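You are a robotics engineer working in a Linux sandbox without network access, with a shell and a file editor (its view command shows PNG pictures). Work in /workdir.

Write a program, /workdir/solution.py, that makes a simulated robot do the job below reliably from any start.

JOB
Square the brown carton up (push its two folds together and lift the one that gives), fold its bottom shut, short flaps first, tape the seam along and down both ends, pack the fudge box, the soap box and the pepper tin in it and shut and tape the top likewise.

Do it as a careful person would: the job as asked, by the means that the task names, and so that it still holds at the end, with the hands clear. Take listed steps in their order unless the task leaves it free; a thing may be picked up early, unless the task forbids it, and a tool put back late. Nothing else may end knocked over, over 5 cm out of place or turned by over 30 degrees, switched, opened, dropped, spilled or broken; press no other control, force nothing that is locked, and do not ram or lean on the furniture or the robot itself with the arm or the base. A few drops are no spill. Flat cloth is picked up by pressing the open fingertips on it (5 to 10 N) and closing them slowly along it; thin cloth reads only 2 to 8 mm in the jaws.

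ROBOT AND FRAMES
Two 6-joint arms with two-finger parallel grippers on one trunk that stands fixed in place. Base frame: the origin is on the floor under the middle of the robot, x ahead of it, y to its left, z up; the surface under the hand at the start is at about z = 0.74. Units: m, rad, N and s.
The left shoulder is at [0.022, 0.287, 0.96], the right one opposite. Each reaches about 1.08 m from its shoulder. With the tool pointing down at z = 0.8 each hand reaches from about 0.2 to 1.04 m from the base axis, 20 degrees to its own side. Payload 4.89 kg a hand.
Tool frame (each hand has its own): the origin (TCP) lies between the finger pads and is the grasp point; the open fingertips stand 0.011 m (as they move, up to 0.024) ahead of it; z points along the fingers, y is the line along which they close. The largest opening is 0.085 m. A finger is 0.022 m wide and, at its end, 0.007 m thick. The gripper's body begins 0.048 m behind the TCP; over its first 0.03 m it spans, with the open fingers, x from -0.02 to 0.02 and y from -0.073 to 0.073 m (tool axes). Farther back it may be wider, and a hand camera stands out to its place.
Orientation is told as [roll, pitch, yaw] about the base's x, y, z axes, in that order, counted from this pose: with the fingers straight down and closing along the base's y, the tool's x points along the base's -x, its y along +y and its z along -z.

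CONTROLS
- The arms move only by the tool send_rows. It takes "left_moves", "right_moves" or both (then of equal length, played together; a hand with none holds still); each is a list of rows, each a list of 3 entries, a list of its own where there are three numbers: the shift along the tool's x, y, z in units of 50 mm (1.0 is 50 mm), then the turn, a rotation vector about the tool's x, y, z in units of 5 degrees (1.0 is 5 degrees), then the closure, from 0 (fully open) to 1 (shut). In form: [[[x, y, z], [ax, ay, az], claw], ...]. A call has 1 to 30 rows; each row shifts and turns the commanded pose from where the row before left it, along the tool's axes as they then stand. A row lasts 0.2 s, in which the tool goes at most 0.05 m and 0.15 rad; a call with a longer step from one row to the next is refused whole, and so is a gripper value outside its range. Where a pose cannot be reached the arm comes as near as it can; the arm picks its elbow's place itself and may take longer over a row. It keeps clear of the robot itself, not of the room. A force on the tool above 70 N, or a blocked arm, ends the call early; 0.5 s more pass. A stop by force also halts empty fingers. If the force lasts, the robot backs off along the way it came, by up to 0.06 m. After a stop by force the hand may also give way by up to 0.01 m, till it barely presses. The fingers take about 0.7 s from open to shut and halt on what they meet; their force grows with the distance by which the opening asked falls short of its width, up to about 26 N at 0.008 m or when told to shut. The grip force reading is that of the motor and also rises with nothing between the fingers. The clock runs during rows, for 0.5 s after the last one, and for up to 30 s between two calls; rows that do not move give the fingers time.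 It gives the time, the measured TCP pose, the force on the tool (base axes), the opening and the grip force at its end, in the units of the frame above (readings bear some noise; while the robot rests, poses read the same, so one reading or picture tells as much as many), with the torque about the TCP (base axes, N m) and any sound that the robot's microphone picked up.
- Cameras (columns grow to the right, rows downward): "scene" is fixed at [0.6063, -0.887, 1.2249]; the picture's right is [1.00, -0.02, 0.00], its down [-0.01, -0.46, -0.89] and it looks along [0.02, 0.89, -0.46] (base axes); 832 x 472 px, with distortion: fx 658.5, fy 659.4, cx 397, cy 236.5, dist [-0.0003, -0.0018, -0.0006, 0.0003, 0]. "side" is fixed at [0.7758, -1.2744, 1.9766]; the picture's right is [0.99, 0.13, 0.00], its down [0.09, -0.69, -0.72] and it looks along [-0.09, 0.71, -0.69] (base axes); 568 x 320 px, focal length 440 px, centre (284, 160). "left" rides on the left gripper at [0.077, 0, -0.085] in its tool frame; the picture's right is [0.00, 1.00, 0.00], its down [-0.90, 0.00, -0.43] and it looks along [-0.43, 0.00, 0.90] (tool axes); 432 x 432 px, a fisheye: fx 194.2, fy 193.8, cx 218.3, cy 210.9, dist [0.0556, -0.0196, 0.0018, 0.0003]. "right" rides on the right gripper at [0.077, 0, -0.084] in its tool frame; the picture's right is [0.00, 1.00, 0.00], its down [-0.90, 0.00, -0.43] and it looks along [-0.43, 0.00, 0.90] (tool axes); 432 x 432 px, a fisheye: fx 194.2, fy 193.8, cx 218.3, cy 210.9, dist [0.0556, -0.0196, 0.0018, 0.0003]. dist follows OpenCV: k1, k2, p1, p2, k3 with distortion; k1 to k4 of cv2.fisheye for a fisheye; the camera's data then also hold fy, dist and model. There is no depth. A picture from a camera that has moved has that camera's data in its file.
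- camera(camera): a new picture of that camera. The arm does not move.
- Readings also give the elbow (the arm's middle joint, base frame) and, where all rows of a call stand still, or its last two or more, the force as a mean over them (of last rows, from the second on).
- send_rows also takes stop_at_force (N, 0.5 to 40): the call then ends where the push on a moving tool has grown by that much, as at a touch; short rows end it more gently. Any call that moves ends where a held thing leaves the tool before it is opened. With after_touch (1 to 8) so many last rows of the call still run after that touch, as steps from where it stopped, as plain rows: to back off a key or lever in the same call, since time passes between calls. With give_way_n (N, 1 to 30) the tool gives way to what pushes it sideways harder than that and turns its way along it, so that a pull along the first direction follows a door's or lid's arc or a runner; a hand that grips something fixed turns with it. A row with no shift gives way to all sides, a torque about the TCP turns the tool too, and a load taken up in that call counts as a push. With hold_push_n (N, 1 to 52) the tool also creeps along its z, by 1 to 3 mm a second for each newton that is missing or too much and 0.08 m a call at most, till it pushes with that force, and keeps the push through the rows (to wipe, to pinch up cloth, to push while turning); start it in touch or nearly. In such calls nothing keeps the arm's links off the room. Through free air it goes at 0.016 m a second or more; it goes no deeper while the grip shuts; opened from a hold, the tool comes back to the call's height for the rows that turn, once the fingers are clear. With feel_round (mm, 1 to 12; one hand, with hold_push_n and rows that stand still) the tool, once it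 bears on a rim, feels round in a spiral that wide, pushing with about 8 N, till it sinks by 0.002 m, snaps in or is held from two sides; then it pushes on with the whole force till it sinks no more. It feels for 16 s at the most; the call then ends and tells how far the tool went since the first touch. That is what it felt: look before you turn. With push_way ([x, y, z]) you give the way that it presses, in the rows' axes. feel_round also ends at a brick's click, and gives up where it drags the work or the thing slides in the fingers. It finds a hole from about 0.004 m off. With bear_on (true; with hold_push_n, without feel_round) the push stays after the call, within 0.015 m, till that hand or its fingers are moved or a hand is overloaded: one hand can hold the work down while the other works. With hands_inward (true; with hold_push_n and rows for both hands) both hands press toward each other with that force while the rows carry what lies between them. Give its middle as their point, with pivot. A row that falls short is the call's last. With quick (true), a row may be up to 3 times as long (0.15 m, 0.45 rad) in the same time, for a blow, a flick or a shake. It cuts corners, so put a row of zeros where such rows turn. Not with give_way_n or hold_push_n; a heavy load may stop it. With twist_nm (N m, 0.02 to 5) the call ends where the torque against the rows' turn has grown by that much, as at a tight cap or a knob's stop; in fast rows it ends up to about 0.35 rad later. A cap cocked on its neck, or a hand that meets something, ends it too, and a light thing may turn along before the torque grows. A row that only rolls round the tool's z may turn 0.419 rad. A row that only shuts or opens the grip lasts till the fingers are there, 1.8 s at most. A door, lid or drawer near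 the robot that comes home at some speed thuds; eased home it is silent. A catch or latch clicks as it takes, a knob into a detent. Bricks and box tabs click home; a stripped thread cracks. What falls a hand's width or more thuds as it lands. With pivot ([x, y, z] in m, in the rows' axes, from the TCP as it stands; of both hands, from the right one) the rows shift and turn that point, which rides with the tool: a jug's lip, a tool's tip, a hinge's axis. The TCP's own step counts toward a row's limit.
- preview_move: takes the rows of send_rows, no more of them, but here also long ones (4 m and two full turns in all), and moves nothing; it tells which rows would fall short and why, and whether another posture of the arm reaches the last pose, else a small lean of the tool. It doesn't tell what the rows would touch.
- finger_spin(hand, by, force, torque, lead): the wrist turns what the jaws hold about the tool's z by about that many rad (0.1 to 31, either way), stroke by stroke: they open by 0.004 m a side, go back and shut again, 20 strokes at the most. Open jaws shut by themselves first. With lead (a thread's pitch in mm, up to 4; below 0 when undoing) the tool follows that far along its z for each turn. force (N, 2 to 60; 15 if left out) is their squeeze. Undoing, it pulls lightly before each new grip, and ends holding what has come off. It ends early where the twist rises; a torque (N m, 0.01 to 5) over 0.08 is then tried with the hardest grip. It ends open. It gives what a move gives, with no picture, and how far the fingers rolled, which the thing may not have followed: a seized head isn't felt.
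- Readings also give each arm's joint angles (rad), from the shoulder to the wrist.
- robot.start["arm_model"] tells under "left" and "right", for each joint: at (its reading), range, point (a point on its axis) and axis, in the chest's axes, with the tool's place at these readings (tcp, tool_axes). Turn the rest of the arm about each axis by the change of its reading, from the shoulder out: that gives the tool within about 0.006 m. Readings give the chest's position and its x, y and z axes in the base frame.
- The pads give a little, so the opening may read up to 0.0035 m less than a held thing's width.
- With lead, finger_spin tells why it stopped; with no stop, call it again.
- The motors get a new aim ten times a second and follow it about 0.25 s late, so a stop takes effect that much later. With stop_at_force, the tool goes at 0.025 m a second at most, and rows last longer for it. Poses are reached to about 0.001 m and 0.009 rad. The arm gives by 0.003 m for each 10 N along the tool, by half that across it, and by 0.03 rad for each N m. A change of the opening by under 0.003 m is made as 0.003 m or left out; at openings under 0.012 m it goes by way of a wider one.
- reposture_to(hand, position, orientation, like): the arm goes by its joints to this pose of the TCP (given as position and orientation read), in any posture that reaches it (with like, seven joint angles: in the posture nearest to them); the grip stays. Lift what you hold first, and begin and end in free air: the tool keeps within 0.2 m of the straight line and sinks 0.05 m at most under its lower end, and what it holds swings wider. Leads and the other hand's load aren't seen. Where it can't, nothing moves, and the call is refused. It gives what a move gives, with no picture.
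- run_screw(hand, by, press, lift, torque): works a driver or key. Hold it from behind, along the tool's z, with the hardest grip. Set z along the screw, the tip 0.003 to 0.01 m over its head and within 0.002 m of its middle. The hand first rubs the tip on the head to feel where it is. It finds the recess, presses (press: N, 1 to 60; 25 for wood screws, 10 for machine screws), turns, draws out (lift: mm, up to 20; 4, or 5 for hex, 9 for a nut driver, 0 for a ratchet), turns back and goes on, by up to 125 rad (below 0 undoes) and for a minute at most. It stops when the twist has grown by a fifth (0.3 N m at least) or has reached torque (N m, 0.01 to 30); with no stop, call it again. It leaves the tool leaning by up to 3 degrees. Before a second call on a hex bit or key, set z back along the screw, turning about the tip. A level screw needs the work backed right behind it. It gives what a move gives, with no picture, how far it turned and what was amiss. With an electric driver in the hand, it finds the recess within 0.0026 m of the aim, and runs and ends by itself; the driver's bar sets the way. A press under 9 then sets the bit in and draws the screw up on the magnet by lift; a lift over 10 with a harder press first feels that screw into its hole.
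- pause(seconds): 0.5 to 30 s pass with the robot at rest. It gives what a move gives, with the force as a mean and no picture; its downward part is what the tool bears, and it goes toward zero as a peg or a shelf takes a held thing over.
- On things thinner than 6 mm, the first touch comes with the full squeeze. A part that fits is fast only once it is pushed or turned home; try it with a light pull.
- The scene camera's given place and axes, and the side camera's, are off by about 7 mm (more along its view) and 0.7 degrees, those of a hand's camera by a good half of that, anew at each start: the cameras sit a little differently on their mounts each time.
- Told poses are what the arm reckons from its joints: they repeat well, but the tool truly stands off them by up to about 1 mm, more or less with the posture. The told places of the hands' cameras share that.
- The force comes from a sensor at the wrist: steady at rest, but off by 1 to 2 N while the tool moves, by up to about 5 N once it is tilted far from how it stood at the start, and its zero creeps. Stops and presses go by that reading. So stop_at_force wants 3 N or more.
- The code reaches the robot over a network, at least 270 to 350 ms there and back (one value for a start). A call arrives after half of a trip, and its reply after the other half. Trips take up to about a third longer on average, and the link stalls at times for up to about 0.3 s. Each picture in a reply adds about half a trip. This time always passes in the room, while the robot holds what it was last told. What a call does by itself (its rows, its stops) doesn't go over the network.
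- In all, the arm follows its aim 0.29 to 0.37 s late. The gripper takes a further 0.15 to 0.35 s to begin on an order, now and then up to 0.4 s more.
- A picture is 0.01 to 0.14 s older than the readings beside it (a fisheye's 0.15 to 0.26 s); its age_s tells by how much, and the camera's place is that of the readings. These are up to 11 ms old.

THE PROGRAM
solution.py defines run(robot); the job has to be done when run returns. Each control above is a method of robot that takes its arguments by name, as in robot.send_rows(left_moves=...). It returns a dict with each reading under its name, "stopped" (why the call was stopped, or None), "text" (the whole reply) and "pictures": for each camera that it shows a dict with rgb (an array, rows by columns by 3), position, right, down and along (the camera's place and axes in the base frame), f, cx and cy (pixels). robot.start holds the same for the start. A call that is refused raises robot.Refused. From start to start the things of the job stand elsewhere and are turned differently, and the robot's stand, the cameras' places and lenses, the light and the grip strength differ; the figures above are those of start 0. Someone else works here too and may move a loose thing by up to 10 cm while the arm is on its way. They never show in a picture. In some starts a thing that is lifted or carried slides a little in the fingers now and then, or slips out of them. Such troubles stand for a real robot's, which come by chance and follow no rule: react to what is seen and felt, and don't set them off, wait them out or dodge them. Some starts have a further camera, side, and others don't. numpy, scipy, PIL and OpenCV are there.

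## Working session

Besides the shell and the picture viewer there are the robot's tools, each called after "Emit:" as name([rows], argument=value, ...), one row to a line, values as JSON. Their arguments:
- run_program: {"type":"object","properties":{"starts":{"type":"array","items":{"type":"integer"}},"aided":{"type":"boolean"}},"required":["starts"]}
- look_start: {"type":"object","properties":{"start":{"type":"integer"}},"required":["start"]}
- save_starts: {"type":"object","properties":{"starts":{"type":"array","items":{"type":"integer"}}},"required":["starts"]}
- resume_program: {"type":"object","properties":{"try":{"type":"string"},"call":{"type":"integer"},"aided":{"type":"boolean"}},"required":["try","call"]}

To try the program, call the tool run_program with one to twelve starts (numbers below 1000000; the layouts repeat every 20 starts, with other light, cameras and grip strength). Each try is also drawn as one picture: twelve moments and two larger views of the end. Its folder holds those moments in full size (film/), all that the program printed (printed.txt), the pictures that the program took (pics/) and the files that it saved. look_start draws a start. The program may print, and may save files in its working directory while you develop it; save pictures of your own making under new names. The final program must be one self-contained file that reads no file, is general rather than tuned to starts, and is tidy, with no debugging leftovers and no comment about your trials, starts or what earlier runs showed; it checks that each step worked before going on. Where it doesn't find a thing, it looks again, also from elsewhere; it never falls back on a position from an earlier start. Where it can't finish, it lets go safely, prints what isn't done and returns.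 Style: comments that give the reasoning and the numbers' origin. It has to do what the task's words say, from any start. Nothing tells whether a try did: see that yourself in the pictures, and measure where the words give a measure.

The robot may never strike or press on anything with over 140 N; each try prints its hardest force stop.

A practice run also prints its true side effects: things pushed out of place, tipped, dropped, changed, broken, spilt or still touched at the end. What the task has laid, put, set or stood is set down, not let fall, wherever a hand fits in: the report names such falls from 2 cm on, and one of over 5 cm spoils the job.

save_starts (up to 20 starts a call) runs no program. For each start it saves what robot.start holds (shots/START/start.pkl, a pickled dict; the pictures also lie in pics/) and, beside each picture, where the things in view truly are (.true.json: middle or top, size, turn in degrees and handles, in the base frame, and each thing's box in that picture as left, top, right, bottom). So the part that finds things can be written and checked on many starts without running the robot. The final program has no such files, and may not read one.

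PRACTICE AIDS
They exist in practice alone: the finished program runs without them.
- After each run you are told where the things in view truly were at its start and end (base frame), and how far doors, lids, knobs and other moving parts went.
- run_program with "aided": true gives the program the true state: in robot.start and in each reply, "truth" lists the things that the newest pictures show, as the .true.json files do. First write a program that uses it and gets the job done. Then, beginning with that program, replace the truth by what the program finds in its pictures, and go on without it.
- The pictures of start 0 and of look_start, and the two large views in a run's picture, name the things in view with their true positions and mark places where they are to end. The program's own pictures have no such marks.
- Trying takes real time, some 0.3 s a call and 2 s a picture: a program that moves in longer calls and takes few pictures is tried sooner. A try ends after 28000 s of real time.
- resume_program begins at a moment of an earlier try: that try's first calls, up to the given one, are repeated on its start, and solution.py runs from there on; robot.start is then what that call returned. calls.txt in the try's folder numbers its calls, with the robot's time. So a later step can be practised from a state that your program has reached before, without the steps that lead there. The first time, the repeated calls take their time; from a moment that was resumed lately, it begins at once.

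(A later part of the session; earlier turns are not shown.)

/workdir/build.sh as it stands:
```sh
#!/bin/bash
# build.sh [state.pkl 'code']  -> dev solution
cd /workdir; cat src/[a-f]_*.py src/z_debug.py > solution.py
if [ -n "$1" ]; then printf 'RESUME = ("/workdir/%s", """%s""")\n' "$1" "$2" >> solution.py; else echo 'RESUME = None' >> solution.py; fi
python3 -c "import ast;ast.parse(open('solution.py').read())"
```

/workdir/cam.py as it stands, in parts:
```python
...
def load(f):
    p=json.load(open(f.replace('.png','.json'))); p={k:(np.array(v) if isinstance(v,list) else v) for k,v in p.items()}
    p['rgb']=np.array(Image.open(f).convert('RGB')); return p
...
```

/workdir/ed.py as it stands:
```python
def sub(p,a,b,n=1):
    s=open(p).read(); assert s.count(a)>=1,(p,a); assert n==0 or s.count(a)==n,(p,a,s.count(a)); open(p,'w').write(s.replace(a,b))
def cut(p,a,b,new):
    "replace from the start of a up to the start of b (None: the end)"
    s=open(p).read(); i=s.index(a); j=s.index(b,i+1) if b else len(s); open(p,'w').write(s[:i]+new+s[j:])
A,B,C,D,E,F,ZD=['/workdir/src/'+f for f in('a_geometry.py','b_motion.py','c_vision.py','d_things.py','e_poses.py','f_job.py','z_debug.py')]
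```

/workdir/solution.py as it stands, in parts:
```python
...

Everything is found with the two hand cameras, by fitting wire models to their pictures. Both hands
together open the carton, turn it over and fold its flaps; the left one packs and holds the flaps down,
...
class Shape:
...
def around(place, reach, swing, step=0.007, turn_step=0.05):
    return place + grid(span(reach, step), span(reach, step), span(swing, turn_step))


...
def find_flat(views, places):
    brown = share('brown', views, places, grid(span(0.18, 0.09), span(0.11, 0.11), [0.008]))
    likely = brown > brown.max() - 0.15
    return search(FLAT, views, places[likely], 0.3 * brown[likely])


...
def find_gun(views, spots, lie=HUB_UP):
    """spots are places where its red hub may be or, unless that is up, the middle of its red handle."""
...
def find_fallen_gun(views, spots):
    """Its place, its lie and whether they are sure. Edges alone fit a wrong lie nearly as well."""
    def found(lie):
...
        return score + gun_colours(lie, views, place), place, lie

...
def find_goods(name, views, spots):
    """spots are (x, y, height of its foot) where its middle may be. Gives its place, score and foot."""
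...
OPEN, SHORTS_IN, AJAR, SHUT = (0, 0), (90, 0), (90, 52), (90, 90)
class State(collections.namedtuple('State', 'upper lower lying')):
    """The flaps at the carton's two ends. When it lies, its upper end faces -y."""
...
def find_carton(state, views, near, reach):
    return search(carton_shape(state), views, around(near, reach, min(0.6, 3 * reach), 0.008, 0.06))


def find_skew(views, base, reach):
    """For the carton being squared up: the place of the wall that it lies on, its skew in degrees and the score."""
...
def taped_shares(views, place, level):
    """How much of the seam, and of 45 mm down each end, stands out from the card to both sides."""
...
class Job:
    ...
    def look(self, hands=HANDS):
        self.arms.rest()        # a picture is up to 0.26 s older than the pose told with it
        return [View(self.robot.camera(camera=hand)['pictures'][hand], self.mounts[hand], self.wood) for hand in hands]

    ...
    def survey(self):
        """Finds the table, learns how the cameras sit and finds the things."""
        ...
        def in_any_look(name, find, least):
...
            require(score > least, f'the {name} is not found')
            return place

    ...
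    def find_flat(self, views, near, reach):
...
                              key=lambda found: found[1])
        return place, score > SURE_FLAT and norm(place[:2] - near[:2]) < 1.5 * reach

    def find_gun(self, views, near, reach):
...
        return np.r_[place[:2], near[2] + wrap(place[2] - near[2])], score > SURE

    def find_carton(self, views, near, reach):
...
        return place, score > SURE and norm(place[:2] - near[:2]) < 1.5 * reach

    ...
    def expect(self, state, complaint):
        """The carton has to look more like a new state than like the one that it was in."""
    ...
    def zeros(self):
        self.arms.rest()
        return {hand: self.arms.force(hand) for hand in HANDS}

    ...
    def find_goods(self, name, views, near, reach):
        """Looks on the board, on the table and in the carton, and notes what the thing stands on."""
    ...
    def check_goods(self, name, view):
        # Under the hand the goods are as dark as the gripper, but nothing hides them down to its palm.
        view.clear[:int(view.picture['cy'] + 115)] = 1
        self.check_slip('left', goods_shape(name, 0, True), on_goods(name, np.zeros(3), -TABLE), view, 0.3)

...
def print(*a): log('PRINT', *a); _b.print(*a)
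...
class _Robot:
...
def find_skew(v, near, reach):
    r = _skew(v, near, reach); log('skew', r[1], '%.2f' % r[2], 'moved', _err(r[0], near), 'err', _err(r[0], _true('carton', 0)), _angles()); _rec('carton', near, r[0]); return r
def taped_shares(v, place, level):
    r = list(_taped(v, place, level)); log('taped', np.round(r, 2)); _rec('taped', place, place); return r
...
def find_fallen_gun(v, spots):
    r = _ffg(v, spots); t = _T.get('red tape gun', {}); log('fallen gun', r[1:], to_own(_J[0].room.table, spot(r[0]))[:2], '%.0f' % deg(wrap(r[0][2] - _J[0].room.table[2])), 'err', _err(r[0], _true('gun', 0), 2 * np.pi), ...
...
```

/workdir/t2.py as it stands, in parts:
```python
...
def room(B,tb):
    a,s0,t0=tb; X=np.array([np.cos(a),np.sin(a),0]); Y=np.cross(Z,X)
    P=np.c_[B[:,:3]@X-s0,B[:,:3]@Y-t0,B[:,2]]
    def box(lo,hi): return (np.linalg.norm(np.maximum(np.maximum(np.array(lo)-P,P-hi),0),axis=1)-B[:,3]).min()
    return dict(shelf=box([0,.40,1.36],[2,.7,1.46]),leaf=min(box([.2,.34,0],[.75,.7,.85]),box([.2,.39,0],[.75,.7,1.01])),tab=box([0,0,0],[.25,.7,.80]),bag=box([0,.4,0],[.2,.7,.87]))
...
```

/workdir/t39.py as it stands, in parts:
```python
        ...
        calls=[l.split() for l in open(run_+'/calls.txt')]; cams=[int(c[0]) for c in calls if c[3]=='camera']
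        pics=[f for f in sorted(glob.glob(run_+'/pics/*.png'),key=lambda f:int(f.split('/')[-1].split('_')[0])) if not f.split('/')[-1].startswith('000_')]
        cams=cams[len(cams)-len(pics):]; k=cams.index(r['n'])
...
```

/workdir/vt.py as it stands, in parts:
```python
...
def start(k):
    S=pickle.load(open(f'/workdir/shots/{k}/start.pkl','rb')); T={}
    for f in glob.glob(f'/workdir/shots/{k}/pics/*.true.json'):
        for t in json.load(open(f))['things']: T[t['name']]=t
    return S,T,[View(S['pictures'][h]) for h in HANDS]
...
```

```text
truly, at the end (base frame, m): brown carton middle [0.612, -0.04, 0.742], turned -41.0 degrees; fudge box middle [0.35, 0.058, 0.767], turned -52.0 degrees; brown carton inside top [0.583, -0.073, 0.828], turned -41.0 degrees; soap box middle [0.437, 0.125, 0.766], turned -52.0 degrees; pepper tin middle [0.524, 0.193, 0.768], turned -52.0 degrees; red tape gun middle [0.854, -0.293, 0.769], turned 33.0 degrees; brown carton right wall middle [0.766, -0.175, 0.745], turned to 2.0 degrees (shut 90.0, open 0.0); brown carton left wall middle [0.586, -0.016, 0.749], turned to 2.0 degrees (shut 90.0, open 0.0); brown carton back wall middle [0.74, -0.152, 0.752], turned to 178.0 degrees (shut 90.0, open 0.0); brown carton right bottom flap middle [0.707, -0.243, 0.745], turned to -0.0 degrees (shut 90.0, open 0.0); narrow board middle [0.437, 0.125, 0.744], turned -52.0 degrees; brown carton left bottom flap middle [0.527, -0.084, 0.749], turned to 0.0 degrees (shut 90.0, open 0.0); brown carton back bottom flap middle [0.678, -0.222, 0.752], turned to 0.0 degrees (shut 90.0, open 0.0); brown carton left top flap middle [0.645, 0.051, 0.749], turned to 0.0 degrees (shut 90.0, open 0.0); brown carton back top flap middle [0.802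, -0.081, 0.752], turned to 0.0 degrees (shut 90.0, open 0.0); brown carton front bottom flap middle [0.55, -0.11, 0.742], turned to 0.0 degrees (shut 90.0, open 0.0)
truly, parts that move: brown carton back bottom flap turns from 90 (shut) to 0 (open) degrees: 0 at the start, 0 to 0 on the way, 0 at the end; brown carton right bottom flap turns from 90 (shut) to 0 (open) degrees: -0 at the start, -0 to -0 on the way, -0 at the end; brown carton back wall turns from 90 (shut) to 0 (open) degrees: 178 at the start, 178 to 178 on the way, 178 at the end; brown carton right wall turns from 90 (shut) to 0 (open) degrees: 2 at the start, 2 to 2 on the way, 2 at the end; brown carton front bottom flap turns from 90 (shut) to 0 (open) degrees: 0 at the start, 0 to 0 on the way, 0 at the end; brown carton left bottom flap turns from 90 (shut) to 0 (open) degrees: 0 at the start, 0 to 0 on the way, 0 at the end; brown carton back top flap turns from 90 (shut) to 0 (open) degrees: 0 at the start, 0 to 0 on the way, 0 at the end; brown carton left wall turns from 90 (shut) to 0 (open) degrees: 2 at the start, 2 to 2 on the way, 2 at the end
FAILED ValueError('too many values to unpack (expected 2)')

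start 213: the program ran to its end; ended at 23 s after 15 calls; force stops 0; side effects: none; picture: runs/048_start213/film.png
truly, at the start (base frame, m): brown carton middle [0.633, -0.018, 0.742], turned -45.0 degrees; fudge box middle [0.385, 0.103, 0.767], turned -45.0 degrees; brown carton inside top [0.601, -0.049, 0.828], turned -45.0 degrees; soap box middle [0.463, 0.18, 0.766], turned -45.0 degrees; pepper tin middle [0.541, 0.258, 0.768], turned -45.0 degrees; open gear bag middle [0.654, 0.421, 0.794]; narrow board middle [0.463, 0.18, 0.744], turned -45.0 degrees; brown carton back bottom flap middle [0.687, -0.204, 0.752], turned to 0.0 degrees (shut 90.0, open 0.0); brown carton left top flap middle [0.672, 0.071, 0.749], turned to 0.0 degrees (shut 90.0, open 0.0); brown carton right bottom flap middle [0.714, -0.226, 0.745], turned to -0.0 degrees (shut 90.0, open 0.0); brown carton front top flap middle [0.699, 0.049, 0.742], turned to 0.0 degrees (shut 90.0, open 0.0); brown carton left wall middle [0.608, 0.007, 0.749], turned to 2.0 degrees (shut 90.0, open 0.0); brown carton front bottom flap middle [0.567, -0.084, 0.742], turned to 0.0 degrees (shut 90.0, open 0.0); brown carton back wall middle [0.753, -0.138, 0.752], turned to 178.0 degrees (shut 90.0, open 0.0); brown carton left bottom flap middle [0.544, -0.056, 0.749], turned to 0.0 degrees (shut 90.0, open 0.0); carton leaflet middle [0.908, 0.223, 0.873], turned -45.0 degrees
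truly, at the end (base frame, m): brown carton middle [0.633, -0.018, 0.742], turned -45.0 degrees; fudge box middle [0.385, 0.103, 0.767], turned -45.0 degrees; brown carton inside top [0.601, -0.049, 0.828], turned -45.0 degrees; soap box middle [0.463, 0.18, 0.766], turned -45.0 degrees; pepper tin middle [0.541, 0.258, 0.768], turned -45.0 degrees; red tape gun middle [0.936, -0.301, 0.769], turned 45.0 degrees; brown carton left wall middle [0.608, 0.007, 0.749], turned to 2.0 degrees (shut 90.0, open 0.0); brown carton back wall middle [0.753, -0.138, 0.752], turned to 178.0 degrees (shut 90.0, open 0.0); brown carton back top flap middle [0.819, -0.071, 0.752], turned to 0.0 degrees (shut 90.0, open 0.0); brown carton left top flap middle [0.672, 0.071, 0.749], turned to 0.0 degrees (shut 90.0, open 0.0); brown carton left bottom flap middle [0.544, -0.056, 0.749], turned to 0.0 degrees (shut 90.0, open 0.0); narrow board middle [0.463, 0.18, 0.744], turned -45.0 degrees; brown carton right bottom flap middle [0.714, -0.226, 0.745], turned to -0.0 degrees (shut 90.0, open 0.0); brown carton back bottom flap middle [0.687, -0.204, 0.752], turned to 0.0 degrees (shut 90.0, open 0.0); brown carton front top flap middle [0.699, 0.049, 0.742], turned to 0.0 degrees (shut 90.0, open 0.0); brown carton front bottom flap middle [0.567, -0.084, 0.742], turned to 0.0 degrees (shut 90.0, open 0.0)
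truly, parts that move: brown carton back bottom flap turns from 90 (shut) to 0 (open) degrees: 0 at the start, 0 to 0 on the way, 0 at the end; brown carton left top flap turns from 90 (shut) to 0 (open) degrees: 0 at the start, 0 to 0 on the way, 0 at the end; brown carton right bottom flap turns from 90 (shut) to 0 (open) degrees: -0 at the start, -0 to -0 on the way, -0 at the end; brown carton front top flap turns from 90 (shut) to 0 (open) degrees: 0 at the start, 0 to 0 on the way, 0 at the end; brown carton left wall turns from 90 (shut) to 0 (open) degrees: 2 at the start, 2 to 2 on the way, 2 at the end; brown carton front bottom flap turns from 90 (shut) to 0 (open) degrees: 0 at the start, 0 to 0 on the way, 0 at the end; brown carton back wall turns from 90 (shut) to 0 (open) degrees: 178 at the start, 178 to 178 on the way, 178 at the end; brown carton left bottom flap turns from 90 (shut) to 0 (open) degrees: 0 at the start, 0 to 0 on the way, 0 at the end
FAILED ValueError('too many values to unpack (expected 2)')

start 217: the program ran to its end; ended at 22 s after 15 calls; force stops 0; side effects: none; picture: runs/048_start217/film.png
truly, at the start (base frame, m): brown carton middle [0.647, -0.104, 0.742], turned -39.0 degrees; fudge box middle [0.404, 0.011, 0.767], turned -41.0 degrees; brown carton inside top [0.619, -0.139, 0.828], turned -39.0 degrees; soap box middle [0.476, 0.095, 0.766], turned -41.0 degrees; pepper tin middle [0.548, 0.178, 0.768], turned -41.0 degrees; open gear bag middle [0.654, 0.35, 0.794]; narrow board middle [0.476, 0.095, 0.744], turned -41.0 degrees; brown carton back bottom flap middle [0.72, -0.284, 0.752], turned to 0.0 degrees (shut 90.0, open 0.0); brown carton right bottom flap middle [0.75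, -0.303, 0.745], turned to -0.0 degrees (shut 90.0, open 0.0); brown carton back wall middle [0.779, -0.211, 0.752], turned to 178.0 degrees (shut 90.0, open 0.0); brown carton front bottom flap middle [0.588, -0.177, 0.742], turned to 0.0 degrees (shut 90.0, open 0.0); brown carton left top flap middle [0.677, -0.012, 0.749], turned to 0.0 degrees (shut 90.0, open 0.0); brown carton left bottom flap middle [0.563, -0.152, 0.749], turned to 0.0 degrees (shut 90.0, open 0.0); brown carton left wall middle [0.62, -0.082, 0.749], turned to 2.0 degrees (shut 90.0, open 0.0); brown carton front top flap middle [0.706, -0.031, 0.742], turned to 0.0 degrees (shut 90.0, open 0.0); red tape gun middle [0.928, -0.336, 0.769], turned 53.0 degrees
truly, at the end (base frame, m): brown carton middle [0.647, -0.104, 0.742], turned -39.0 degrees; fudge box middle [0.404, 0.011, 0.767], turned -41.0 degrees; brown carton inside top [0.619, -0.139, 0.828], turned -39.0 degrees; soap box middle [0.476, 0.095, 0.766], turned -41.0 degrees; pepper tin middle [0.548, 0.178, 0.768], turned -41.0 degrees; red tape gun middle [0.928, -0.336, 0.769], turned 53.0 degrees; brown carton back wall middle [0.779, -0.211, 0.752], turned to 178.0 degrees (shut 90.0, open 0.0); brown carton left wall middle [0.62, -0.082, 0.749], turned to 2.0 degrees (shut 90.0, open 0.0); brown carton right bottom flap middle [0.75, -0.303, 0.745], turned to -0.0 degrees (shut 90.0, open 0.0); brown carton left top flap middle [0.677, -0.012, 0.749], turned to 0.0 degrees (shut 90.0, open 0.0); brown carton back top flap middle [0.838, -0.138, 0.752], turned to 0.0 degrees (shut 90.0, open 0.0); brown carton back bottom flap middle [0.72, -0.284, 0.752], turned to 0.0 degrees (shut 90.0, open 0.0); narrow board middle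 [0.476, 0.095, 0.744], turned -41.0 degrees; brown carton left bottom flap middle [0.563, -0.152, 0.749], turned to 0.0 degrees (shut 90.0, open 0.0); brown carton front top flap middle [0.706, -0.031, 0.742], turned to 0.0 degrees (shut 90.0, open 0.0); brown carton front bottom flap middle [0.588, -0.177, 0.742], turned to 0.0 degrees (shut 90.0, open 0.0)
truly, parts that move: brown carton back bottom flap turns from 90 (shut) to 0 (open) degrees: 0 at the start, 0 to 0 on the way, 0 at the end; brown carton right bottom flap turns from 90 (shut) to 0 (open) degrees: -0 at the start, -0 to -0 on the way, -0 at the end; brown carton back wall turns from 90 (shut) to 0 (open) degrees: 178 at the start, 178 to 178 on the way, 178 at the end; brown carton front bottom flap turns from 90 (shut) to 0 (open) degrees: 0 at the start, 0 to 0 on the way, 0 at the end; brown carton left top flap turns from 90 (shut) to 0 (open) degrees: 0 at the start, 0 to 0 on the way, 0 at the end; brown carton left bottom flap turns from 90 (shut) to 0 (open) degrees: 0 at the start, 0 to 0 on the way, 0 at the end; brown carton left wall turns from 90 (shut) to 0 (open) degrees: 2 at the start, 2 to 2 on the way, 2 at the end; brown carton front top flap turns from 90 (shut) to 0 (open) degrees: 0 at the start, 0 to 0 on the way, 0 at the end
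FAILED ValueError('too many values to unpack (expected 2)')

start 210: the program ran to its end; ended at 21 s after 15 calls; force stops 0; side effects: none; picture: runs/048_start210/film.png
truly, at the start (base frame, m): brown carton middle [0.598, 0.018, 0.742], turned -45.0 degrees; fudge box middle [0.35, 0.138, 0.767], turned -45.0 degrees; brown carton inside top [0.566, -0.014, 0.828], turned -45.0 degrees; soap box middle [0.428, 0.216, 0.766], turned -45.0 degrees; pepper tin middle [0.506, 0.293, 0.768], turned -45.0 degrees; open gear bag middle [0.619, 0.456, 0.794]; brown carton front bottom flap middle [0.531, -0.049, 0.742], turned to 0.0 degrees (shut 90.0, open 0.0); brown carton left bottom flap middle [0.509, -0.021, 0.749], turned to 0.0 degrees (shut 90.0, open 0.0); brown carton back bottom flap middle [0.651, -0.169, 0.752], turned to 0.0 degrees (shut 90.0, open 0.0); brown carton left wall middle [0.573, 0.043, 0.749], turned to 2.0 degrees (shut 90.0, open 0.0); brown carton right bottom flap middle [0.679, -0.191, 0.745], turned to -0.0 degrees (shut 90.0, open 0.0); brown carton back wall middle [0.718, -0.102, 0.752], turned to 178.0 degrees (shut 90.0, open 0.0); carton leaflet middle [0.873, 0.258, 0.873], turned -45.0 degrees; brown carton right wall middle [0.743, -0.127, 0.745], turned to 2.0 degrees (shut 90.0, open 0.0); brown carton left top flap middle [0.636, 0.106, 0.749], turned to 0.0 degrees (shut 90.0, open 0.0); brown carton front top flap middle [0.664, 0.084, 0.742], turned to 0.0 degrees (shut 90.0, open 0.0)
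truly, at the end (base frame, m): fudge box middle [0.35, 0.138, 0.767], turned -45.0 degrees; brown carton inside top [0.566, -0.014, 0.828], turned -45.0 degrees; soap box middle [0.428, 0.216, 0.766], turned -45.0 degrees; pepper tin middle [0.506, 0.293, 0.768], turned -45.0 degrees; red tape gun middle [0.901, -0.265, 0.769], turned 45.0 degrees; brown carton left wall middle [0.573, 0.043, 0.749], turned to 2.0 degrees (shut 90.0, open 0.0); brown carton right wall middle [0.743, -0.127, 0.745], turned to 2.0 degrees (shut 90.0, open 0.0); brown carton back wall middle [0.718, -0.102, 0.752], turned to 178.0 degrees (shut 90.0, open 0.0); brown carton right top flap middle [0.806, -0.064, 0.745], turned to -0.0 degrees (shut 90.0, open 0.0); brown carton left top flap middle [0.636, 0.106, 0.749], turned to 0.0 degrees (shut 90.0, open 0.0); brown carton back top flap middle [0.784, -0.036, 0.752], turned to 0.0 degrees (shut 90.0, open 0.0); brown carton left bottom flap middle [0.509, -0.021, 0.749], turned to 0.0 degrees (shut 90.0, open 0.0); brown carton right bottom flap middle [0.679, -0.191, 0.745], turned to -0.0 degrees (shut 90.0, open 0.0); narrow board middle [0.428, 0.216, 0.744], turned -45.0 degrees; brown carton back bottom flap middle [0.651, -0.169, 0.752], turned to 0.0 degrees (shut 90.0, open 0.0); brown carton front top flap middle [0.664, 0.084, 0.742], turned to 0.0 degrees (shut 90.0, open 0.0)
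truly, parts that move: brown carton front bottom flap turns from 90 (shut) to 0 (open) degrees: 0 at the start, 0 to 0 on the way, 0 at the end; brown carton left bottom flap turns from 90 (shut) to 0 (open) degrees: 0 at the start, 0 to 0 on the way, 0 at the end; brown carton back bottom flap turns from 90 (shut) to 0 (open) degrees: 0 at the start, 0 to 0 on the way, 0 at the end; brown carton left wall turns from 90 (shut) to 0 (open) degrees: 2 at the start, 2 to 2 on the way, 2 at the end; brown carton right bottom flap turns from 90 (shut) to 0 (open) degrees: -0 at the start, -0 to -0 on the way, -0 at the end; brown carton back wall turns from 90 (shut) to 0 (open) degrees: 178 at the start, 178 to 178 on the way, 178 at the end; brown carton right wall turns from 90 (shut) to 0 (open) degrees: 2 at the start, 2 to 2 on the way, 2 at the end; brown carton left top flap turns from 90 (shut) to 0 (open) degrees: 0 at the start, 0 to 0 on the way, 0 at the end
FAILED ValueError('too many values to unpack (expected 2)')

start 212: the program ran to its end; ended at 22 s after 15 calls; force stops 0; side effects: none; picture: runs/048_start212/film.png
truly, at the start (base frame, m): brown carton middle [0.624, -0.042, 0.742], turned -55.0 degrees; fudge box middle [0.403, 0.072, 0.767], turned -44.0 degrees; brown carton inside top [0.587, -0.068, 0.828], turned -55.0 degrees; soap box middle [0.479, 0.151, 0.766], turned -44.0 degrees; pepper tin middle [0.556, 0.231, 0.768], turned -44.0 degrees; narrow board middle [0.479, 0.151, 0.744], turned -44.0 degrees; brown carton front bottom flap middle [0.547, -0.096, 0.742], turned to 0.0 degrees (shut 90.0, open 0.0); brown carton left bottom flap middle [0.53, -0.065, 0.749], turned to 0.0 degrees (shut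 90.0, open 0.0); brown carton back bottom flap middle [0.644, -0.235, 0.752], turned to 0.0 degrees (shut 90.0, open 0.0); brown carton left wall middle [0.604, -0.014, 0.749], turned to 2.0 degrees (shut 90.0, open 0.0); open gear bag middle [0.654, 0.421, 0.794]; brown carton back wall middle [0.721, -0.182, 0.752], turned to 178.0 degrees (shut 90.0, open 0.0); brown carton left top flap middle [0.677, 0.038, 0.749], turned to 0.0 degrees (shut 90.0, open 0.0); brown carton front top flap middle [0.701, 0.011, 0.742], turned to 0.0 degrees (shut 90.0, open 0.0); brown carton back top flap middle [0.798, -0.128, 0.752], turned to 0.0 degrees (shut 90.0, open 0.0); carton leaflet middle [0.891, 0.203, 0.873], turned -45.0 degrees
truly, at the end (base frame, m): brown carton middle [0.624, -0.042, 0.742], turned -55.0 degrees; fudge box middle [0.403, 0.072, 0.767], turned -44.0 degrees; brown carton inside top [0.587, -0.068, 0.828], turned -55.0 degrees; soap box middle [0.479, 0.151, 0.766], turned -44.0 degrees; pepper tin middle [0.556, 0.231, 0.768], turned -44.0 degrees; red tape gun middle [0.934, -0.276, 0.769], turned 41.0 degrees; brown carton back top flap middle [0.798, -0.128, 0.752], turned to 0.0 degrees (shut 90.0, open 0.0); brown carton left wall middle [0.604, -0.014, 0.749], turned to 2.0 degrees (shut 90.0, open 0.0); narrow board middle [0.479, 0.151, 0.744], turned -44.0 degrees; brown carton back wall middle [0.721, -0.182, 0.752], turned to 178.0 degrees (shut 90.0, open 0.0); brown carton left top flap middle [0.677, 0.038, 0.749], turned to 0.0 degrees (shut 90.0, open 0.0); brown carton left bottom flap middle [0.53, -0.065, 0.749], turned to 0.0 degrees (shut 90.0, open 0.0); brown carton front top flap middle [0.701, 0.011, 0.742], turned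 to 0.0 degrees (shut 90.0, open 0.0); brown carton front bottom flap middle [0.547, -0.096, 0.742], turned to 0.0 degrees (shut 90.0, open 0.0); brown carton back bottom flap middle [0.644, -0.235, 0.752], turned to 0.0 degrees (shut 90.0, open 0.0); carton leaflet middle [0.891, 0.203, 0.873], turned -45.0 degrees
truly, parts that move: brown carton front bottom flap turns from 90 (shut) to 0 (open) degrees: 0 at the start, 0 to 0 on the way, 0 at the end; brown carton left bottom flap turns from 90 (shut) to 0 (open) degrees: 0 at the start, 0 to 0 on the way, 0 at the end; brown carton back bottom flap turns from 90 (shut) to 0 (open) degrees: 0 at the start, 0 to 0 on the way, 0 at the end; brown carton left wall turns from 90 (shut) to 0 (open) degrees: 2 at the start, 2 to 2 on the way, 2 at the end; brown carton back wall turns from 90 (shut) to 0 (open) degrees: 178 at the start, 178 to 178 on the way, 178 at the end; brown carton left top flap turns from 90 (shut) to 0 (open) degrees: 0 at the start, 0 to 0 on the way, 0 at the end; brown carton front top flap turns from 90 (shut) to 0 (open) degrees: 0 at the start, 0 to 0 on the way, 0 at the end; brown carton back top flap turns from 90 (shut) to 0 (open) degrees: 0 at the start, 0 to 0 on the way, 0 at the end
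FAILED ValueError('too many values to unpack (expected 2)')

start 207: the program ran to its end; ended at 22 s after 15 calls; force stops 0; side effects: none; picture: runs/048_start207/film.png
truly, at the start (base frame, m): brown carton middle [0.633, -0.088, 0.742], turned -45.0 degrees; fudge box middle [0.539, 0.241, 0.767], turned 144.0 degrees; brown carton inside top [0.601, -0.12, 0.828], turned -45.0 degrees; soap box middle [0.474, 0.153, 0.766], turned 144.0 degrees; pepper tin middle [0.409, 0.064, 0.768], turned 144.0 degrees; open gear bag middle [0.654, 0.35, 0.794]; brown carton left bottom flap middle [0.544, -0.127, 0.749], turned to 0.0 degrees (shut 90.0, open 0.0); brown carton front bottom flap middle [0.567, -0.155, 0.742], turned to 0.0 degrees (shut 90.0, open 0.0); cabin door lever middle [0.608, 0.695, 1.021], turned to -0.0 degrees (shut 0.0, open 40.0); carton leaflet middle [0.908, 0.152, 0.873], turned -45.0 degrees; narrow board middle [0.474, 0.153, 0.744], turned 144.0 degrees; brown carton back bottom flap middle [0.687, -0.275, 0.752], turned to 0.0 degrees (shut 90.0, open 0.0); brown carton left wall middle [0.608, -0.064, 0.749], turned to 2.0 degrees (shut 90.0, open 0.0); brown carton right bottom flap middle [0.714, -0.297, 0.745], turned to -0.0 degrees (shut 90.0, open 0.0); brown carton back wall middle [0.753, -0.209, 0.752], turned to 178.0 degrees (shut 90.0, open 0.0); brown carton left top flap middle [0.672, 0.0, 0.749], turned to 0.0 degrees (shut 90.0, open 0.0)
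truly, at the end (base frame, m): brown carton middle [0.633, -0.088, 0.742], turned -45.0 degrees; fudge box middle [0.539, 0.241, 0.767], turned 144.0 degrees; brown carton inside top [0.601, -0.12, 0.828], turned -45.0 degrees; soap box middle [0.474, 0.153, 0.766], turned 144.0 degrees; pepper tin middle [0.409, 0.064, 0.768], turned 144.0 degrees; red tape gun middle [0.936, -0.371, 0.769], turned 45.0 degrees; brown carton left wall middle [0.608, -0.064, 0.749], turned to 2.0 degrees (shut 90.0, open 0.0); brown carton right wall middle [0.778, -0.234, 0.745], turned to 2.0 degrees (shut 90.0, open 0.0); brown carton right top flap middle [0.841, -0.17, 0.745], turned to -0.0 degrees (shut 90.0, open 0.0); brown carton back wall middle [0.753, -0.209, 0.752], turned to 178.0 degrees (shut 90.0, open 0.0); brown carton left top flap middle [0.672, 0.0, 0.749], turned to 0.0 degrees (shut 90.0, open 0.0); brown carton back top flap middle [0.819, -0.142, 0.752], turned to 0.0 degrees (shut 90.0, open 0.0); brown carton left bottom flap middle [0.544, -0.127, 0.749], turned to 0.0 degrees (shut 90.0, open 0.0); brown carton right bottom flap middle [0.714, -0.297, 0.745], turned to -0.0 degrees (shut 90.0, open 0.0); brown carton front top flap middle [0.699, -0.022, 0.742], turned to 0.0 degrees (shut 90.0, open 0.0); brown carton back bottom flap middle [0.687, -0.275, 0.752], turned to 0.0 degrees (shut 90.0, open 0.0)
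truly, parts that move: brown carton left bottom flap turns from 90 (shut) to 0 (open) degrees: 0 at the start, 0 to 0 on the way, 0 at the end; brown carton front bottom flap turns from 90 (shut) to 0 (open) degrees: 0 at the start, 0 to 0 on the way, 0 at the end; cabin door lever turns from 0 (shut) to 40 (open) degrees: -0 at the start, -0 to -0 on the way, -0 at the end; brown carton back bottom flap turns from 90 (shut) to 0 (open) degrees: 0 at the start, 0 to 0 on the way, 0 at the end; brown carton left wall turns from 90 (shut) to 0 (open) degrees: 2 at the start, 2 to 2 on the way, 2 at the end; brown carton right bottom flap turns from 90 (shut) to 0 (open) degrees: -0 at the start, -0 to -0 on the way, -0 at the end; brown carton back wall turns from 90 (shut) to 0 (open) degrees: 178 at the start, 178 to 178 on the way, 178 at the end; brown carton left top flap turns from 90 (shut) to 0 (open) degrees: 0 at the start, 0 to 0 on the way, 0 at the end
FAILED ValueError('too many values to unpack (expected 2)')

start 219: the program ran to its end; ended at 23 s after 15 calls; force stops 0; side effects: none; picture: runs/048_start219/film.png
truly, at the start (base frame, m): brown carton middle [0.611, -0.194, 0.742], turned -30.0 degrees; fudge box middle [0.392, 0.031, 0.767], turned -63.0 degrees; brown carton inside top [0.589, -0.233, 0.828], turned -30.0 degrees; soap box middle [0.49, 0.081, 0.766], turned -63.0 degrees; pepper tin middle [0.588, 0.132, 0.768], turned -63.0 degrees; narrow board middle [0.49, 0.081, 0.744], turned -63.0 degrees; open gear bag middle [0.654, 0.28, 0.794]; brown carton left top flap middle [0.627, -0.099, 0.749], turned to 0.0 degrees (shut 90.0, open 0.0); brown carton front top flap middle [0.659, -0.114, 0.742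], turned to 0.0 degrees (shut 90.0, open 0.0); brown carton back bottom flap middle [0.71, -0.361, 0.752], turned to 0.0 degrees (shut 90.0, open 0.0); brown carton right bottom flap middle [0.743, -0.376, 0.745], turned to -0.0 degrees (shut 90.0, open 0.0); brown carton left wall middle [0.581, -0.177, 0.749], turned to 2.0 degrees (shut 90.0, open 0.0); brown carton back wall middle [0.758, -0.281, 0.752], turned to 178.0 degrees (shut 90.0, open 0.0); brown carton front bottom flap middle [0.564, -0.275, 0.742], turned to 0.0 degrees (shut 90.0, open 0.0); brown carton left bottom flap middle [0.536, -0.254, 0.749], turned to 0.0 degrees (shut 90.0, open 0.0); brown carton right wall middle [0.788, -0.298, 0.745], turned to 2.0 degrees (shut 90.0, open 0.0)
truly, at the end (base frame, m): fudge box middle [0.392, 0.031, 0.767], turned -63.0 degrees; brown carton inside top [0.589, -0.233, 0.828], turned -30.0 degrees; soap box middle [0.49, 0.081, 0.766], turned -63.0 degrees; pepper tin middle [0.588, 0.132, 0.768], turned -63.0 degrees; red tape gun middle [0.928, -0.389, 0.769], turned 68.0 degrees; brown carton left top flap middle [0.627, -0.099, 0.749], turned to 0.0 degrees (shut 90.0, open 0.0); brown carton right wall middle [0.788, -0.298, 0.745], turned to 2.0 degrees (shut 90.0, open 0.0); brown carton back wall middle [0.758, -0.281, 0.752], turned to 178.0 degrees (shut 90.0, open 0.0); brown carton left wall middle [0.581, -0.177, 0.749], turned to 2.0 degrees (shut 90.0, open 0.0); brown carton right bottom flap middle [0.743, -0.376, 0.745], turned to -0.0 degrees (shut 90.0, open 0.0); brown carton back bottom flap middle [0.71, -0.361, 0.752], turned to 0.0 degrees (shut 90.0, open 0.0); brown carton front top flap middle [0.659, -0.114, 0.742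], turned to 0.0 degrees (shut 90.0, open 0.0); brown carton back top flap middle [0.805, -0.2, 0.752], turned to 0.0 degrees (shut 90.0, open 0.0); narrow board middle [0.49, 0.081, 0.744], turned -63.0 degrees; brown carton left bottom flap middle [0.536, -0.254, 0.749], turned to 0.0 degrees (shut 90.0, open 0.0); brown carton front bottom flap middle [0.564, -0.275, 0.742], turned to 0.0 degrees (shut 90.0, open 0.0)
truly, parts that move: brown carton left top flap turns from 90 (shut) to 0 (open) degrees: 0 at the start, 0 to 0 on the way, 0 at the end; brown carton front top flap turns from 90 (shut) to 0 (open) degrees: 0 at the start, 0 to 0 on the way, 0 at the end; brown carton back bottom flap turns from 90 (shut) to 0 (open) degrees: 0 at the start, 0 to 0 on the way, 0 at the end; brown carton right bottom flap turns from 90 (shut) to 0 (open) degrees: -0 at the start, -0 to -0 on the way, -0 at the end; brown carton left wall turns from 90 (shut) to 0 (open) degrees: 2 at the start, 2 to 2 on the way, 2 at the end; brown carton back wall turns from 90 (shut) to 0 (open) degrees: 178 at the start, 178 to 178 on the way, 178 at the end; brown carton front bottom flap turns from 90 (shut) to 0 (open) degrees: 0 at the start, 0 to 0 on the way, 0 at the end; brown carton left bottom flap turns from 90 (shut) to 0 (open) degrees: 0 at the start, 0 to 0 on the way, 0 at the end
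FAILED ValueError('too many values to unpack (expected 2)')
```

```bash
cd /workdir && python3 - <<'E'
from ed import *
sub(F,"place, score = max(map(find, series), key=lambda found: found[1])","place, score = max(map(find, series), key=lambda found: found[1])[:2]")
E
diff <(cat src_047/[d-f]_*.py) <(cat src/[d-f]_*.py) | grep "^>" | grep "score" | cut -c1-150
cat > t42.py <<'E'
# offline: every vision entry point once, on recorded pictures, through the dev wrappers
import os,glob,json,pickle,numpy as np
from PIL import Image
os.makedirs('/tmp/w',exist_ok=True); os.chdir('/tmp/w')
exec(open('/workdir/solution.py').read())
def P(f):
    p=json.load(open(f.replace('.png','.json'))); p['rgb']=np.array(Image.open(f).convert('RGB')); return p
class R:
    class Refused(Exception): pass
    def __init__(s,run):
        s.start=pickle.load(open('/workdir/shots/1/start.pkl','rb')); s.f=[f for f in sorted(glob.glob(run+'/pics/*.png')) if not os.path.basename(f).startswith('000_')]
    def pause(s,**k): return s.start
    def send_rows(s,**k): return s.start
    def camera(s,camera):
        f=s.f.pop(0) if len(s.f)>2 else [x for x in s.f if camera in x][0]; assert camera in f; return {'pictures':{camera:P(f)},'text':''}
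job=_J[0]=Job(_Robot(R('/workdir/runs/048_start201'))); job.survey()
V=job.look()
print(job.find_flat(V,job.flat,0.03), job.find_gun(V,job.room.gun,0.03)); job.carton=job.flat
print(job.find_carton(V,job.flat,0.02), job.find_goods('soap box',V[:1],job.room.goods['soap box'],0.04), find_skew(V,job.flat,0.01), find_fallen_gun(V,around(job.room.gun,0.1,0,0.006)), list(taped_shares(V,job.flat,0.05)))
job.slips={'left':np.zeros(3),'right':np.zeros(3)}; job.load='soap box'
for f in (job.check_gun,lambda:job.check_goods('soap box',V[0]),lambda:job.expect(State(OPEN,OPEN,False),'x')):
    try: f()
    except Trouble as t: print('trouble',t)
E
./build.sh; python3 t42.py 2>&1 | cut -c1-250
```

```text
>         place, score = find_gun(views, spots, lie)
>             place, score = search(shape, views, places[likely], bonus[likely])
>         place, score = search(carton_shape(State(OPEN, OPEN, True), skew), views, places, tries=2)
>         table, score = find_table(first)
>             place, score = max(map(find, series), key=lambda found: found[1])[:2]
>         place, score = max(fit(FLAT, views, near), find_flat(views, around(near, reach, 3 * min(reach, 0.12))),
>         place, score = find_gun(views, around(moved(near, *HUB[:2]), reach, 0, 0.005))
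>         place, score = find_carton(self.state, views, near, reach)
>         if max(score for _, score in found.values()) < SURE and {old.upper, old.lower} <= {OPEN, SHUT}:
>         slip, score = search(shape.in_hand(grip), [view], places, -np.minimum(4 * far, 0.07))
>         (place, score), before = (find_carton(state, views, self.carton, 0.008) for state in (shut, self.state))
(array([ 0.706, -0.233, -0.932]), np.True_) (array([ 0.925, -0.445,  0.987]), np.True_)
(array([ 0.713, -0.238, -0.901]), np.False_) (array([0.474, 0.1  , 2.469]), np.True_) (array([ 0.707, -0.248, -0.787]), -68, np.float64(0.24706547136570792)) (array([ 0.925, -0.445,  0.988]), (0, 0), np.True_) [np.float64(0.3448275862068966), np.floa
trouble what the hand holds is not seen in it
trouble the carton is not found
```

```bash
cd /workdir && ./build.sh && rm -rf src_048 src_049 && cp -r src src_049
```

```text
(no output)
```

Emit:
run_program(starts=[201,202,203,204,208,211,213,217,210,212,207,219], aided=true)

```text
start 201: the program ran to its end; ended at 997 s after 467 calls; force stops 0; side effects: none; picture: runs/049_start201/film.png
truly, at the start (base frame, m): brown carton middle [0.656, -0.165, 0.742], turned -54.0 degrees; fudge box middle [0.406, 0.014, 0.767], turned -38.0 degrees; brown carton inside top [0.62, -0.192, 0.828], turned -54.0 degrees; soap box middle [0.474, 0.1, 0.766], turned -38.0 degrees; pepper tin middle [0.542, 0.186, 0.768], turned -38.0 degrees; brown carton back bottom flap middle [0.681, -0.358, 0.752], turned to 0.0 degrees (shut 90.0, open 0.0); brown carton right bottom flap middle [0.705, -0.384, 0.745], turned to -0.0 degrees (shut 90.0, open 0.0); open gear bag middle [0.654, 0.28, 0.794]; brown carton back wall middle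 [0.757, -0.302, 0.752], turned to 178.0 degrees (shut 90.0, open 0.0); brown carton right wall middle [0.778, -0.331, 0.745], turned to 2.0 degrees (shut 90.0, open 0.0); brown carton front bottom flap middle [0.581, -0.221, 0.742], turned to 0.0 degrees (shut 90.0, open 0.0); brown carton left bottom flap middle [0.563, -0.19, 0.749], turned to 0.0 degrees (shut 90.0, open 0.0); brown carton back top flap middle [0.832, -0.247, 0.752], turned to 0.0 degrees (shut 90.0, open 0.0); narrow board middle [0.474, 0.1, 0.744], turned -38.0 degrees; brown carton right top flap middle [0.85, -0.277, 0.745], turned to -0.0 degrees (shut 90.0, open 0.0); brown carton left wall middle [0.635, -0.137, 0.749], turned to 2.0 degrees (shut 90.0, open 0.0)
truly, at the end (base frame, m): brown carton middle [0.644, -0.12, 0.792], turned -31.0 degrees; fudge box middle [0.6, -0.195, 0.761], turned -121.0 degrees; brown carton inside top [0.599, -0.194, 0.748], turned -31.0 degrees; soap box middle [0.582, -0.226, 0.796], turned -121.0 degrees; pepper tin middle [0.618, -0.16, 0.799], turned 51.0 degrees; brown carton left top flap middle [0.532, -0.154, 0.838], turned to 91.0 degrees (shut 90.0, open 0.0); brown carton right top flap middle [0.667, -0.236, 0.839], turned to 90.7 degrees (shut 90.0, open 0.0); brown carton back top flap middle [0.578, -0.233, 0.843], turned to 90.1 degrees (shut 90.0, open 0.0); brown carton front top flap middle [0.621, -0.157, 0.843], turned to 90.3 degrees (shut 90.0, open 0.0); brown carton left wall middle [0.495, -0.132, 0.792], turned to 89.2 degrees (shut 90.0, open 0.0); brown carton right wall middle [0.704, -0.258, 0.792], turned to 89.2 degrees (shut 90.0, open 0.0); brown carton back wall middle [0.555, -0.27, 0.792], turned to 90.8 degrees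 (shut 90.0, open 0.0); brown carton left bottom flap middle [0.532, -0.154, 0.745], turned to 89.7 degrees (shut 90.0, open 0.0); brown carton right bottom flap middle [0.667, -0.236, 0.745], turned to 89.7 degrees (shut 90.0, open 0.0); brown carton back bottom flap middle [0.578, -0.233, 0.742], turned to 90.0 degrees (shut 90.0, open 0.0); narrow board middle [0.474, 0.1, 0.744], turned -38.0 degrees
truly, parts that move: brown carton back bottom flap turns from 90 (shut) to 0 (open) degrees: 0 at the start, 0 to 90.3 on the way, 90 at the end; brown carton right bottom flap turns from 90 (shut) to 0 (open) degrees: -0 at the start, -0 to 153.7 on the way, 89.7 at the end; brown carton back wall turns from 90 (shut) to 0 (open) degrees: 178 at the start, 47.1 to 178 on the way, 90.8 at the end; brown carton right wall turns from 90 (shut) to 0 (open) degrees: 2 at the start, 2 to 132.9 on the way, 89.2 at the end; brown carton front bottom flap turns from 90 (shut) to 0 (open) degrees: 0 at the start, 0 to 90.3 on the way, 90 at the end; brown carton left bottom flap turns from 90 (shut) to 0 (open) degrees: 0 at the start, 0 to 148 on the way, 89.7 at the end; brown carton back top flap turns from 90 (shut) to 0 (open) degrees: 0 at the start, 0 to 90.3 on the way, 90.1 at the end; brown carton right top flap turns from 90 (shut) to 0 (open) degrees: -0 at the start, -0 to 149.8 on the way, 90.7 at the end
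square up, try 1: a hand has come down on something
DONE

start 202: the program ran to its end; ended at 141 s after 67 calls; force stops 0; side effects: none; picture: runs/049_start202/film.png
truly, at the start (base frame, m): brown carton middle [0.637, -0.063, 0.742], turned -46.0 degrees; fudge box middle [0.368, 0.117, 0.767], turned -44.0 degrees; brown carton inside top [0.605, -0.094, 0.828], turned -46.0 degrees; soap box middle [0.445, 0.196, 0.766], turned -44.0 degrees; pepper tin middle [0.522, 0.275, 0.768], turned -44.0 degrees; brown carton left bottom flap middle [0.548, -0.1, 0.749], turned to 0.0 degrees (shut 90.0, open 0.0); brown carton front bottom flap middle [0.569, -0.128, 0.742], turned to 0.0 degrees (shut 90.0, open 0.0); narrow board middle [0.445, 0.196, 0.744], turned -44.0 degrees; brown carton left wall middle [0.612, -0.037, 0.749], turned to 2.0 degrees (shut 90.0, open 0.0); brown carton back bottom flap middle [0.687, -0.25, 0.752], turned to 0.0 degrees (shut 90.0, open 0.0); brown carton right bottom flap middle [0.714, -0.273, 0.745], turned to -0.0 degrees (shut 90.0, open 0.0); brown carton back wall middle [0.755, -0.185, 0.752], turned to 178.0 degrees (shut 90.0, open 0.0); open gear bag middle [0.654, 0.421, 0.794]; brown carton left top flap middle [0.677, 0.025, 0.749], turned to 0.0 degrees (shut 90.0, open 0.0); brown carton front top flap middle [0.704, 0.002, 0.742], turned to 0.0 degrees (shut 90.0, open 0.0); brown carton right wall middle [0.779, -0.21, 0.745], turned to 2.0 degrees (shut 90.0, open 0.0)
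truly, at the end (base frame, m): brown carton middle [0.637, -0.063, 0.742], turned -46.0 degrees; fudge box middle [0.368, 0.117, 0.767], turned -44.0 degrees; brown carton inside top [0.605, -0.094, 0.828], turned -46.0 degrees; soap box middle [0.445, 0.196, 0.766], turned -44.0 degrees; pepper tin middle [0.522, 0.275, 0.768], turned -44.0 degrees; red tape gun middle [0.93, -0.293, 0.769], turned 41.0 degrees; brown carton right top flap middle [0.844, -0.148, 0.745], turned to -0.0 degrees (shut 90.0, open 0.0); brown carton back top flap middle [0.822, -0.12, 0.752], turned to 0.0 degrees (shut 90.0, open 0.0); brown carton right wall middle [0.779, -0.21, 0.745], turned to 2.0 degrees (shut 90.0, open 0.0); brown carton back wall middle [0.755, -0.185, 0.752], turned to 178.0 degrees (shut 90.0, open 0.0); brown carton left wall middle [0.612, -0.037, 0.749], turned to 2.0 degrees (shut 90.0, open 0.0); brown carton left top flap middle [0.677, 0.025, 0.749], turned to 0.0 degrees (shut 90.0, open 0.0); brown carton right bottom flap middle [0.714, -0.273, 0.745], turned to -0.0 degrees (shut 90.0, open 0.0); narrow board middle [0.445, 0.196, 0.744], turned -44.0 degrees; brown carton back bottom flap middle [0.687, -0.25, 0.752], turned to 0.0 degrees (shut 90.0, open 0.0); brown carton left bottom flap middle [0.548, -0.1, 0.749], turned to 0.0 degrees (shut 90.0, open 0.0)
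truly, parts that move: brown carton left bottom flap turns from 90 (shut) to 0 (open) degrees: 0 at the start, 0 to 0 on the way, 0 at the end; brown carton front bottom flap turns from 90 (shut) to 0 (open) degrees: 0 at the start, 0 to 0 on the way, 0 at the end; brown carton left wall turns from 90 (shut) to 0 (open) degrees: 2 at the start, 2 to 2 on the way, 2 at the end; brown carton back bottom flap turns from 90 (shut) to 0 (open) degrees: 0 at the start, 0 to 0 on the way, 0 at the end; brown carton right bottom flap turns from 90 (shut) to 0 (open) degrees: -0 at the start, -0 to -0 on the way, -0 at the end; brown carton back wall turns from 90 (shut) to 0 (open) degrees: 178 at the start, 178 to 178 on the way, 178 at the end; brown carton left top flap turns from 90 (shut) to 0 (open) degrees: 0 at the start, 0 to 0 on the way, 0 at the end; brown carton front top flap turns from 90 (shut) to 0 (open) degrees: 0 at the start, 0 to 0 on the way, 0 at the end
square up, try 1: a hand has come down on something
square up, try 2: a hand has come down on something
square up, try 3: a hand has come down on something
square up, try 4: a hand has come down on something
FAILED Trouble('a hand has come down on something')

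start 203: the program ran to its end; ended at 1053 s after 517 calls; force stops 0; side effects: none; picture: runs/049_start203/film.png
truly, at the start (base frame, m): brown carton middle [0.646, -0.095, 0.742], turned -49.0 degrees; fudge box middle [0.581, 0.199, 0.767], turned 133.0 degrees; brown carton inside top [0.612, -0.125, 0.828], turned -49.0 degrees; soap box middle [0.5, 0.124, 0.766], turned 133.0 degrees; pepper tin middle [0.419, 0.049, 0.768], turned 133.0 degrees; open gear bag middle [0.69, 0.386, 0.794]; narrow board middle [0.5, 0.124, 0.744], turned 133.0 degrees; brown carton back bottom flap middle [0.687, -0.285, 0.752], turned to 0.0 degrees (shut 90.0, open 0.0); carton leaflet middle [0.9, 0.154, 0.873], turned -42.0 degrees; brown carton left top flap middle [0.691, -0.01, 0.749], turned to 0.0 degrees (shut 90.0, open 0.0); brown carton right bottom flap middle [0.712, -0.309, 0.745], turned to -0.0 degrees (shut 90.0, open 0.0); brown carton back wall middle [0.757, -0.224, 0.752], turned to 178.0 degrees (shut 90.0, open 0.0); brown carton front top flap middle [0.717, -0.034, 0.742], turned to 0.0 degrees (shut 90.0, open 0.0); brown carton front bottom flap middle [0.575, -0.157, 0.742], turned to 0.0 degrees (shut 90.0, open 0.0); brown carton left wall middle [0.623, -0.069, 0.749], turned to 2.0 degrees (shut 90.0, open 0.0); brown carton right wall middle [0.781, -0.25, 0.745], turned to 2.0 degrees (shut 90.0, open 0.0)
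truly, at the end (base frame, m): brown carton middle [0.714, -0.029, 0.792], turned -28.0 degrees; fudge box middle [0.674, -0.108, 0.761], turned 62.0 degrees; brown carton inside top [0.674, -0.105, 0.748], turned -28.0 degrees; soap box middle [0.659, -0.137, 0.796], turned 62.0 degrees; pepper tin middle [0.695, -0.07, 0.799], turned -105.0 degrees; brown carton left top flap middle [0.606, -0.068, 0.839], turned to 90.7 degrees (shut 90.0, open 0.0); brown carton right top flap middle [0.744, -0.144, 0.839], turned to 90.4 degrees (shut 90.0, open 0.0); brown carton front top flap middle [0.694, -0.067, 0.843], turned to 90.3 degrees (shut 90.0, open 0.0); brown carton back top flap middle [0.656, -0.145, 0.843], turned to 90.1 degrees (shut 90.0, open 0.0); brown carton left wall middle [0.567, -0.048, 0.792], turned to 88.9 degrees (shut 90.0, open 0.0); brown carton right wall middle [0.782, -0.163, 0.792], turned to 88.9 degrees (shut 90.0, open 0.0); brown carton back wall middle [0.635, -0.183, 0.792], turned to 91.1 degrees (shut 90.0, open 0.0); brown carton left bottom flap middle [0.606, -0.068, 0.745], turned to 89.7 degrees (shut 90.0, open 0.0); brown carton right bottom flap middle [0.744, -0.144, 0.745], turned to 89.7 degrees (shut 90.0, open 0.0); narrow board middle [0.5, 0.124, 0.744], turned 133.0 degrees; brown carton front bottom flap middle [0.694, -0.067, 0.742], turned to 90.0 degrees (shut 90.0, open 0.0)
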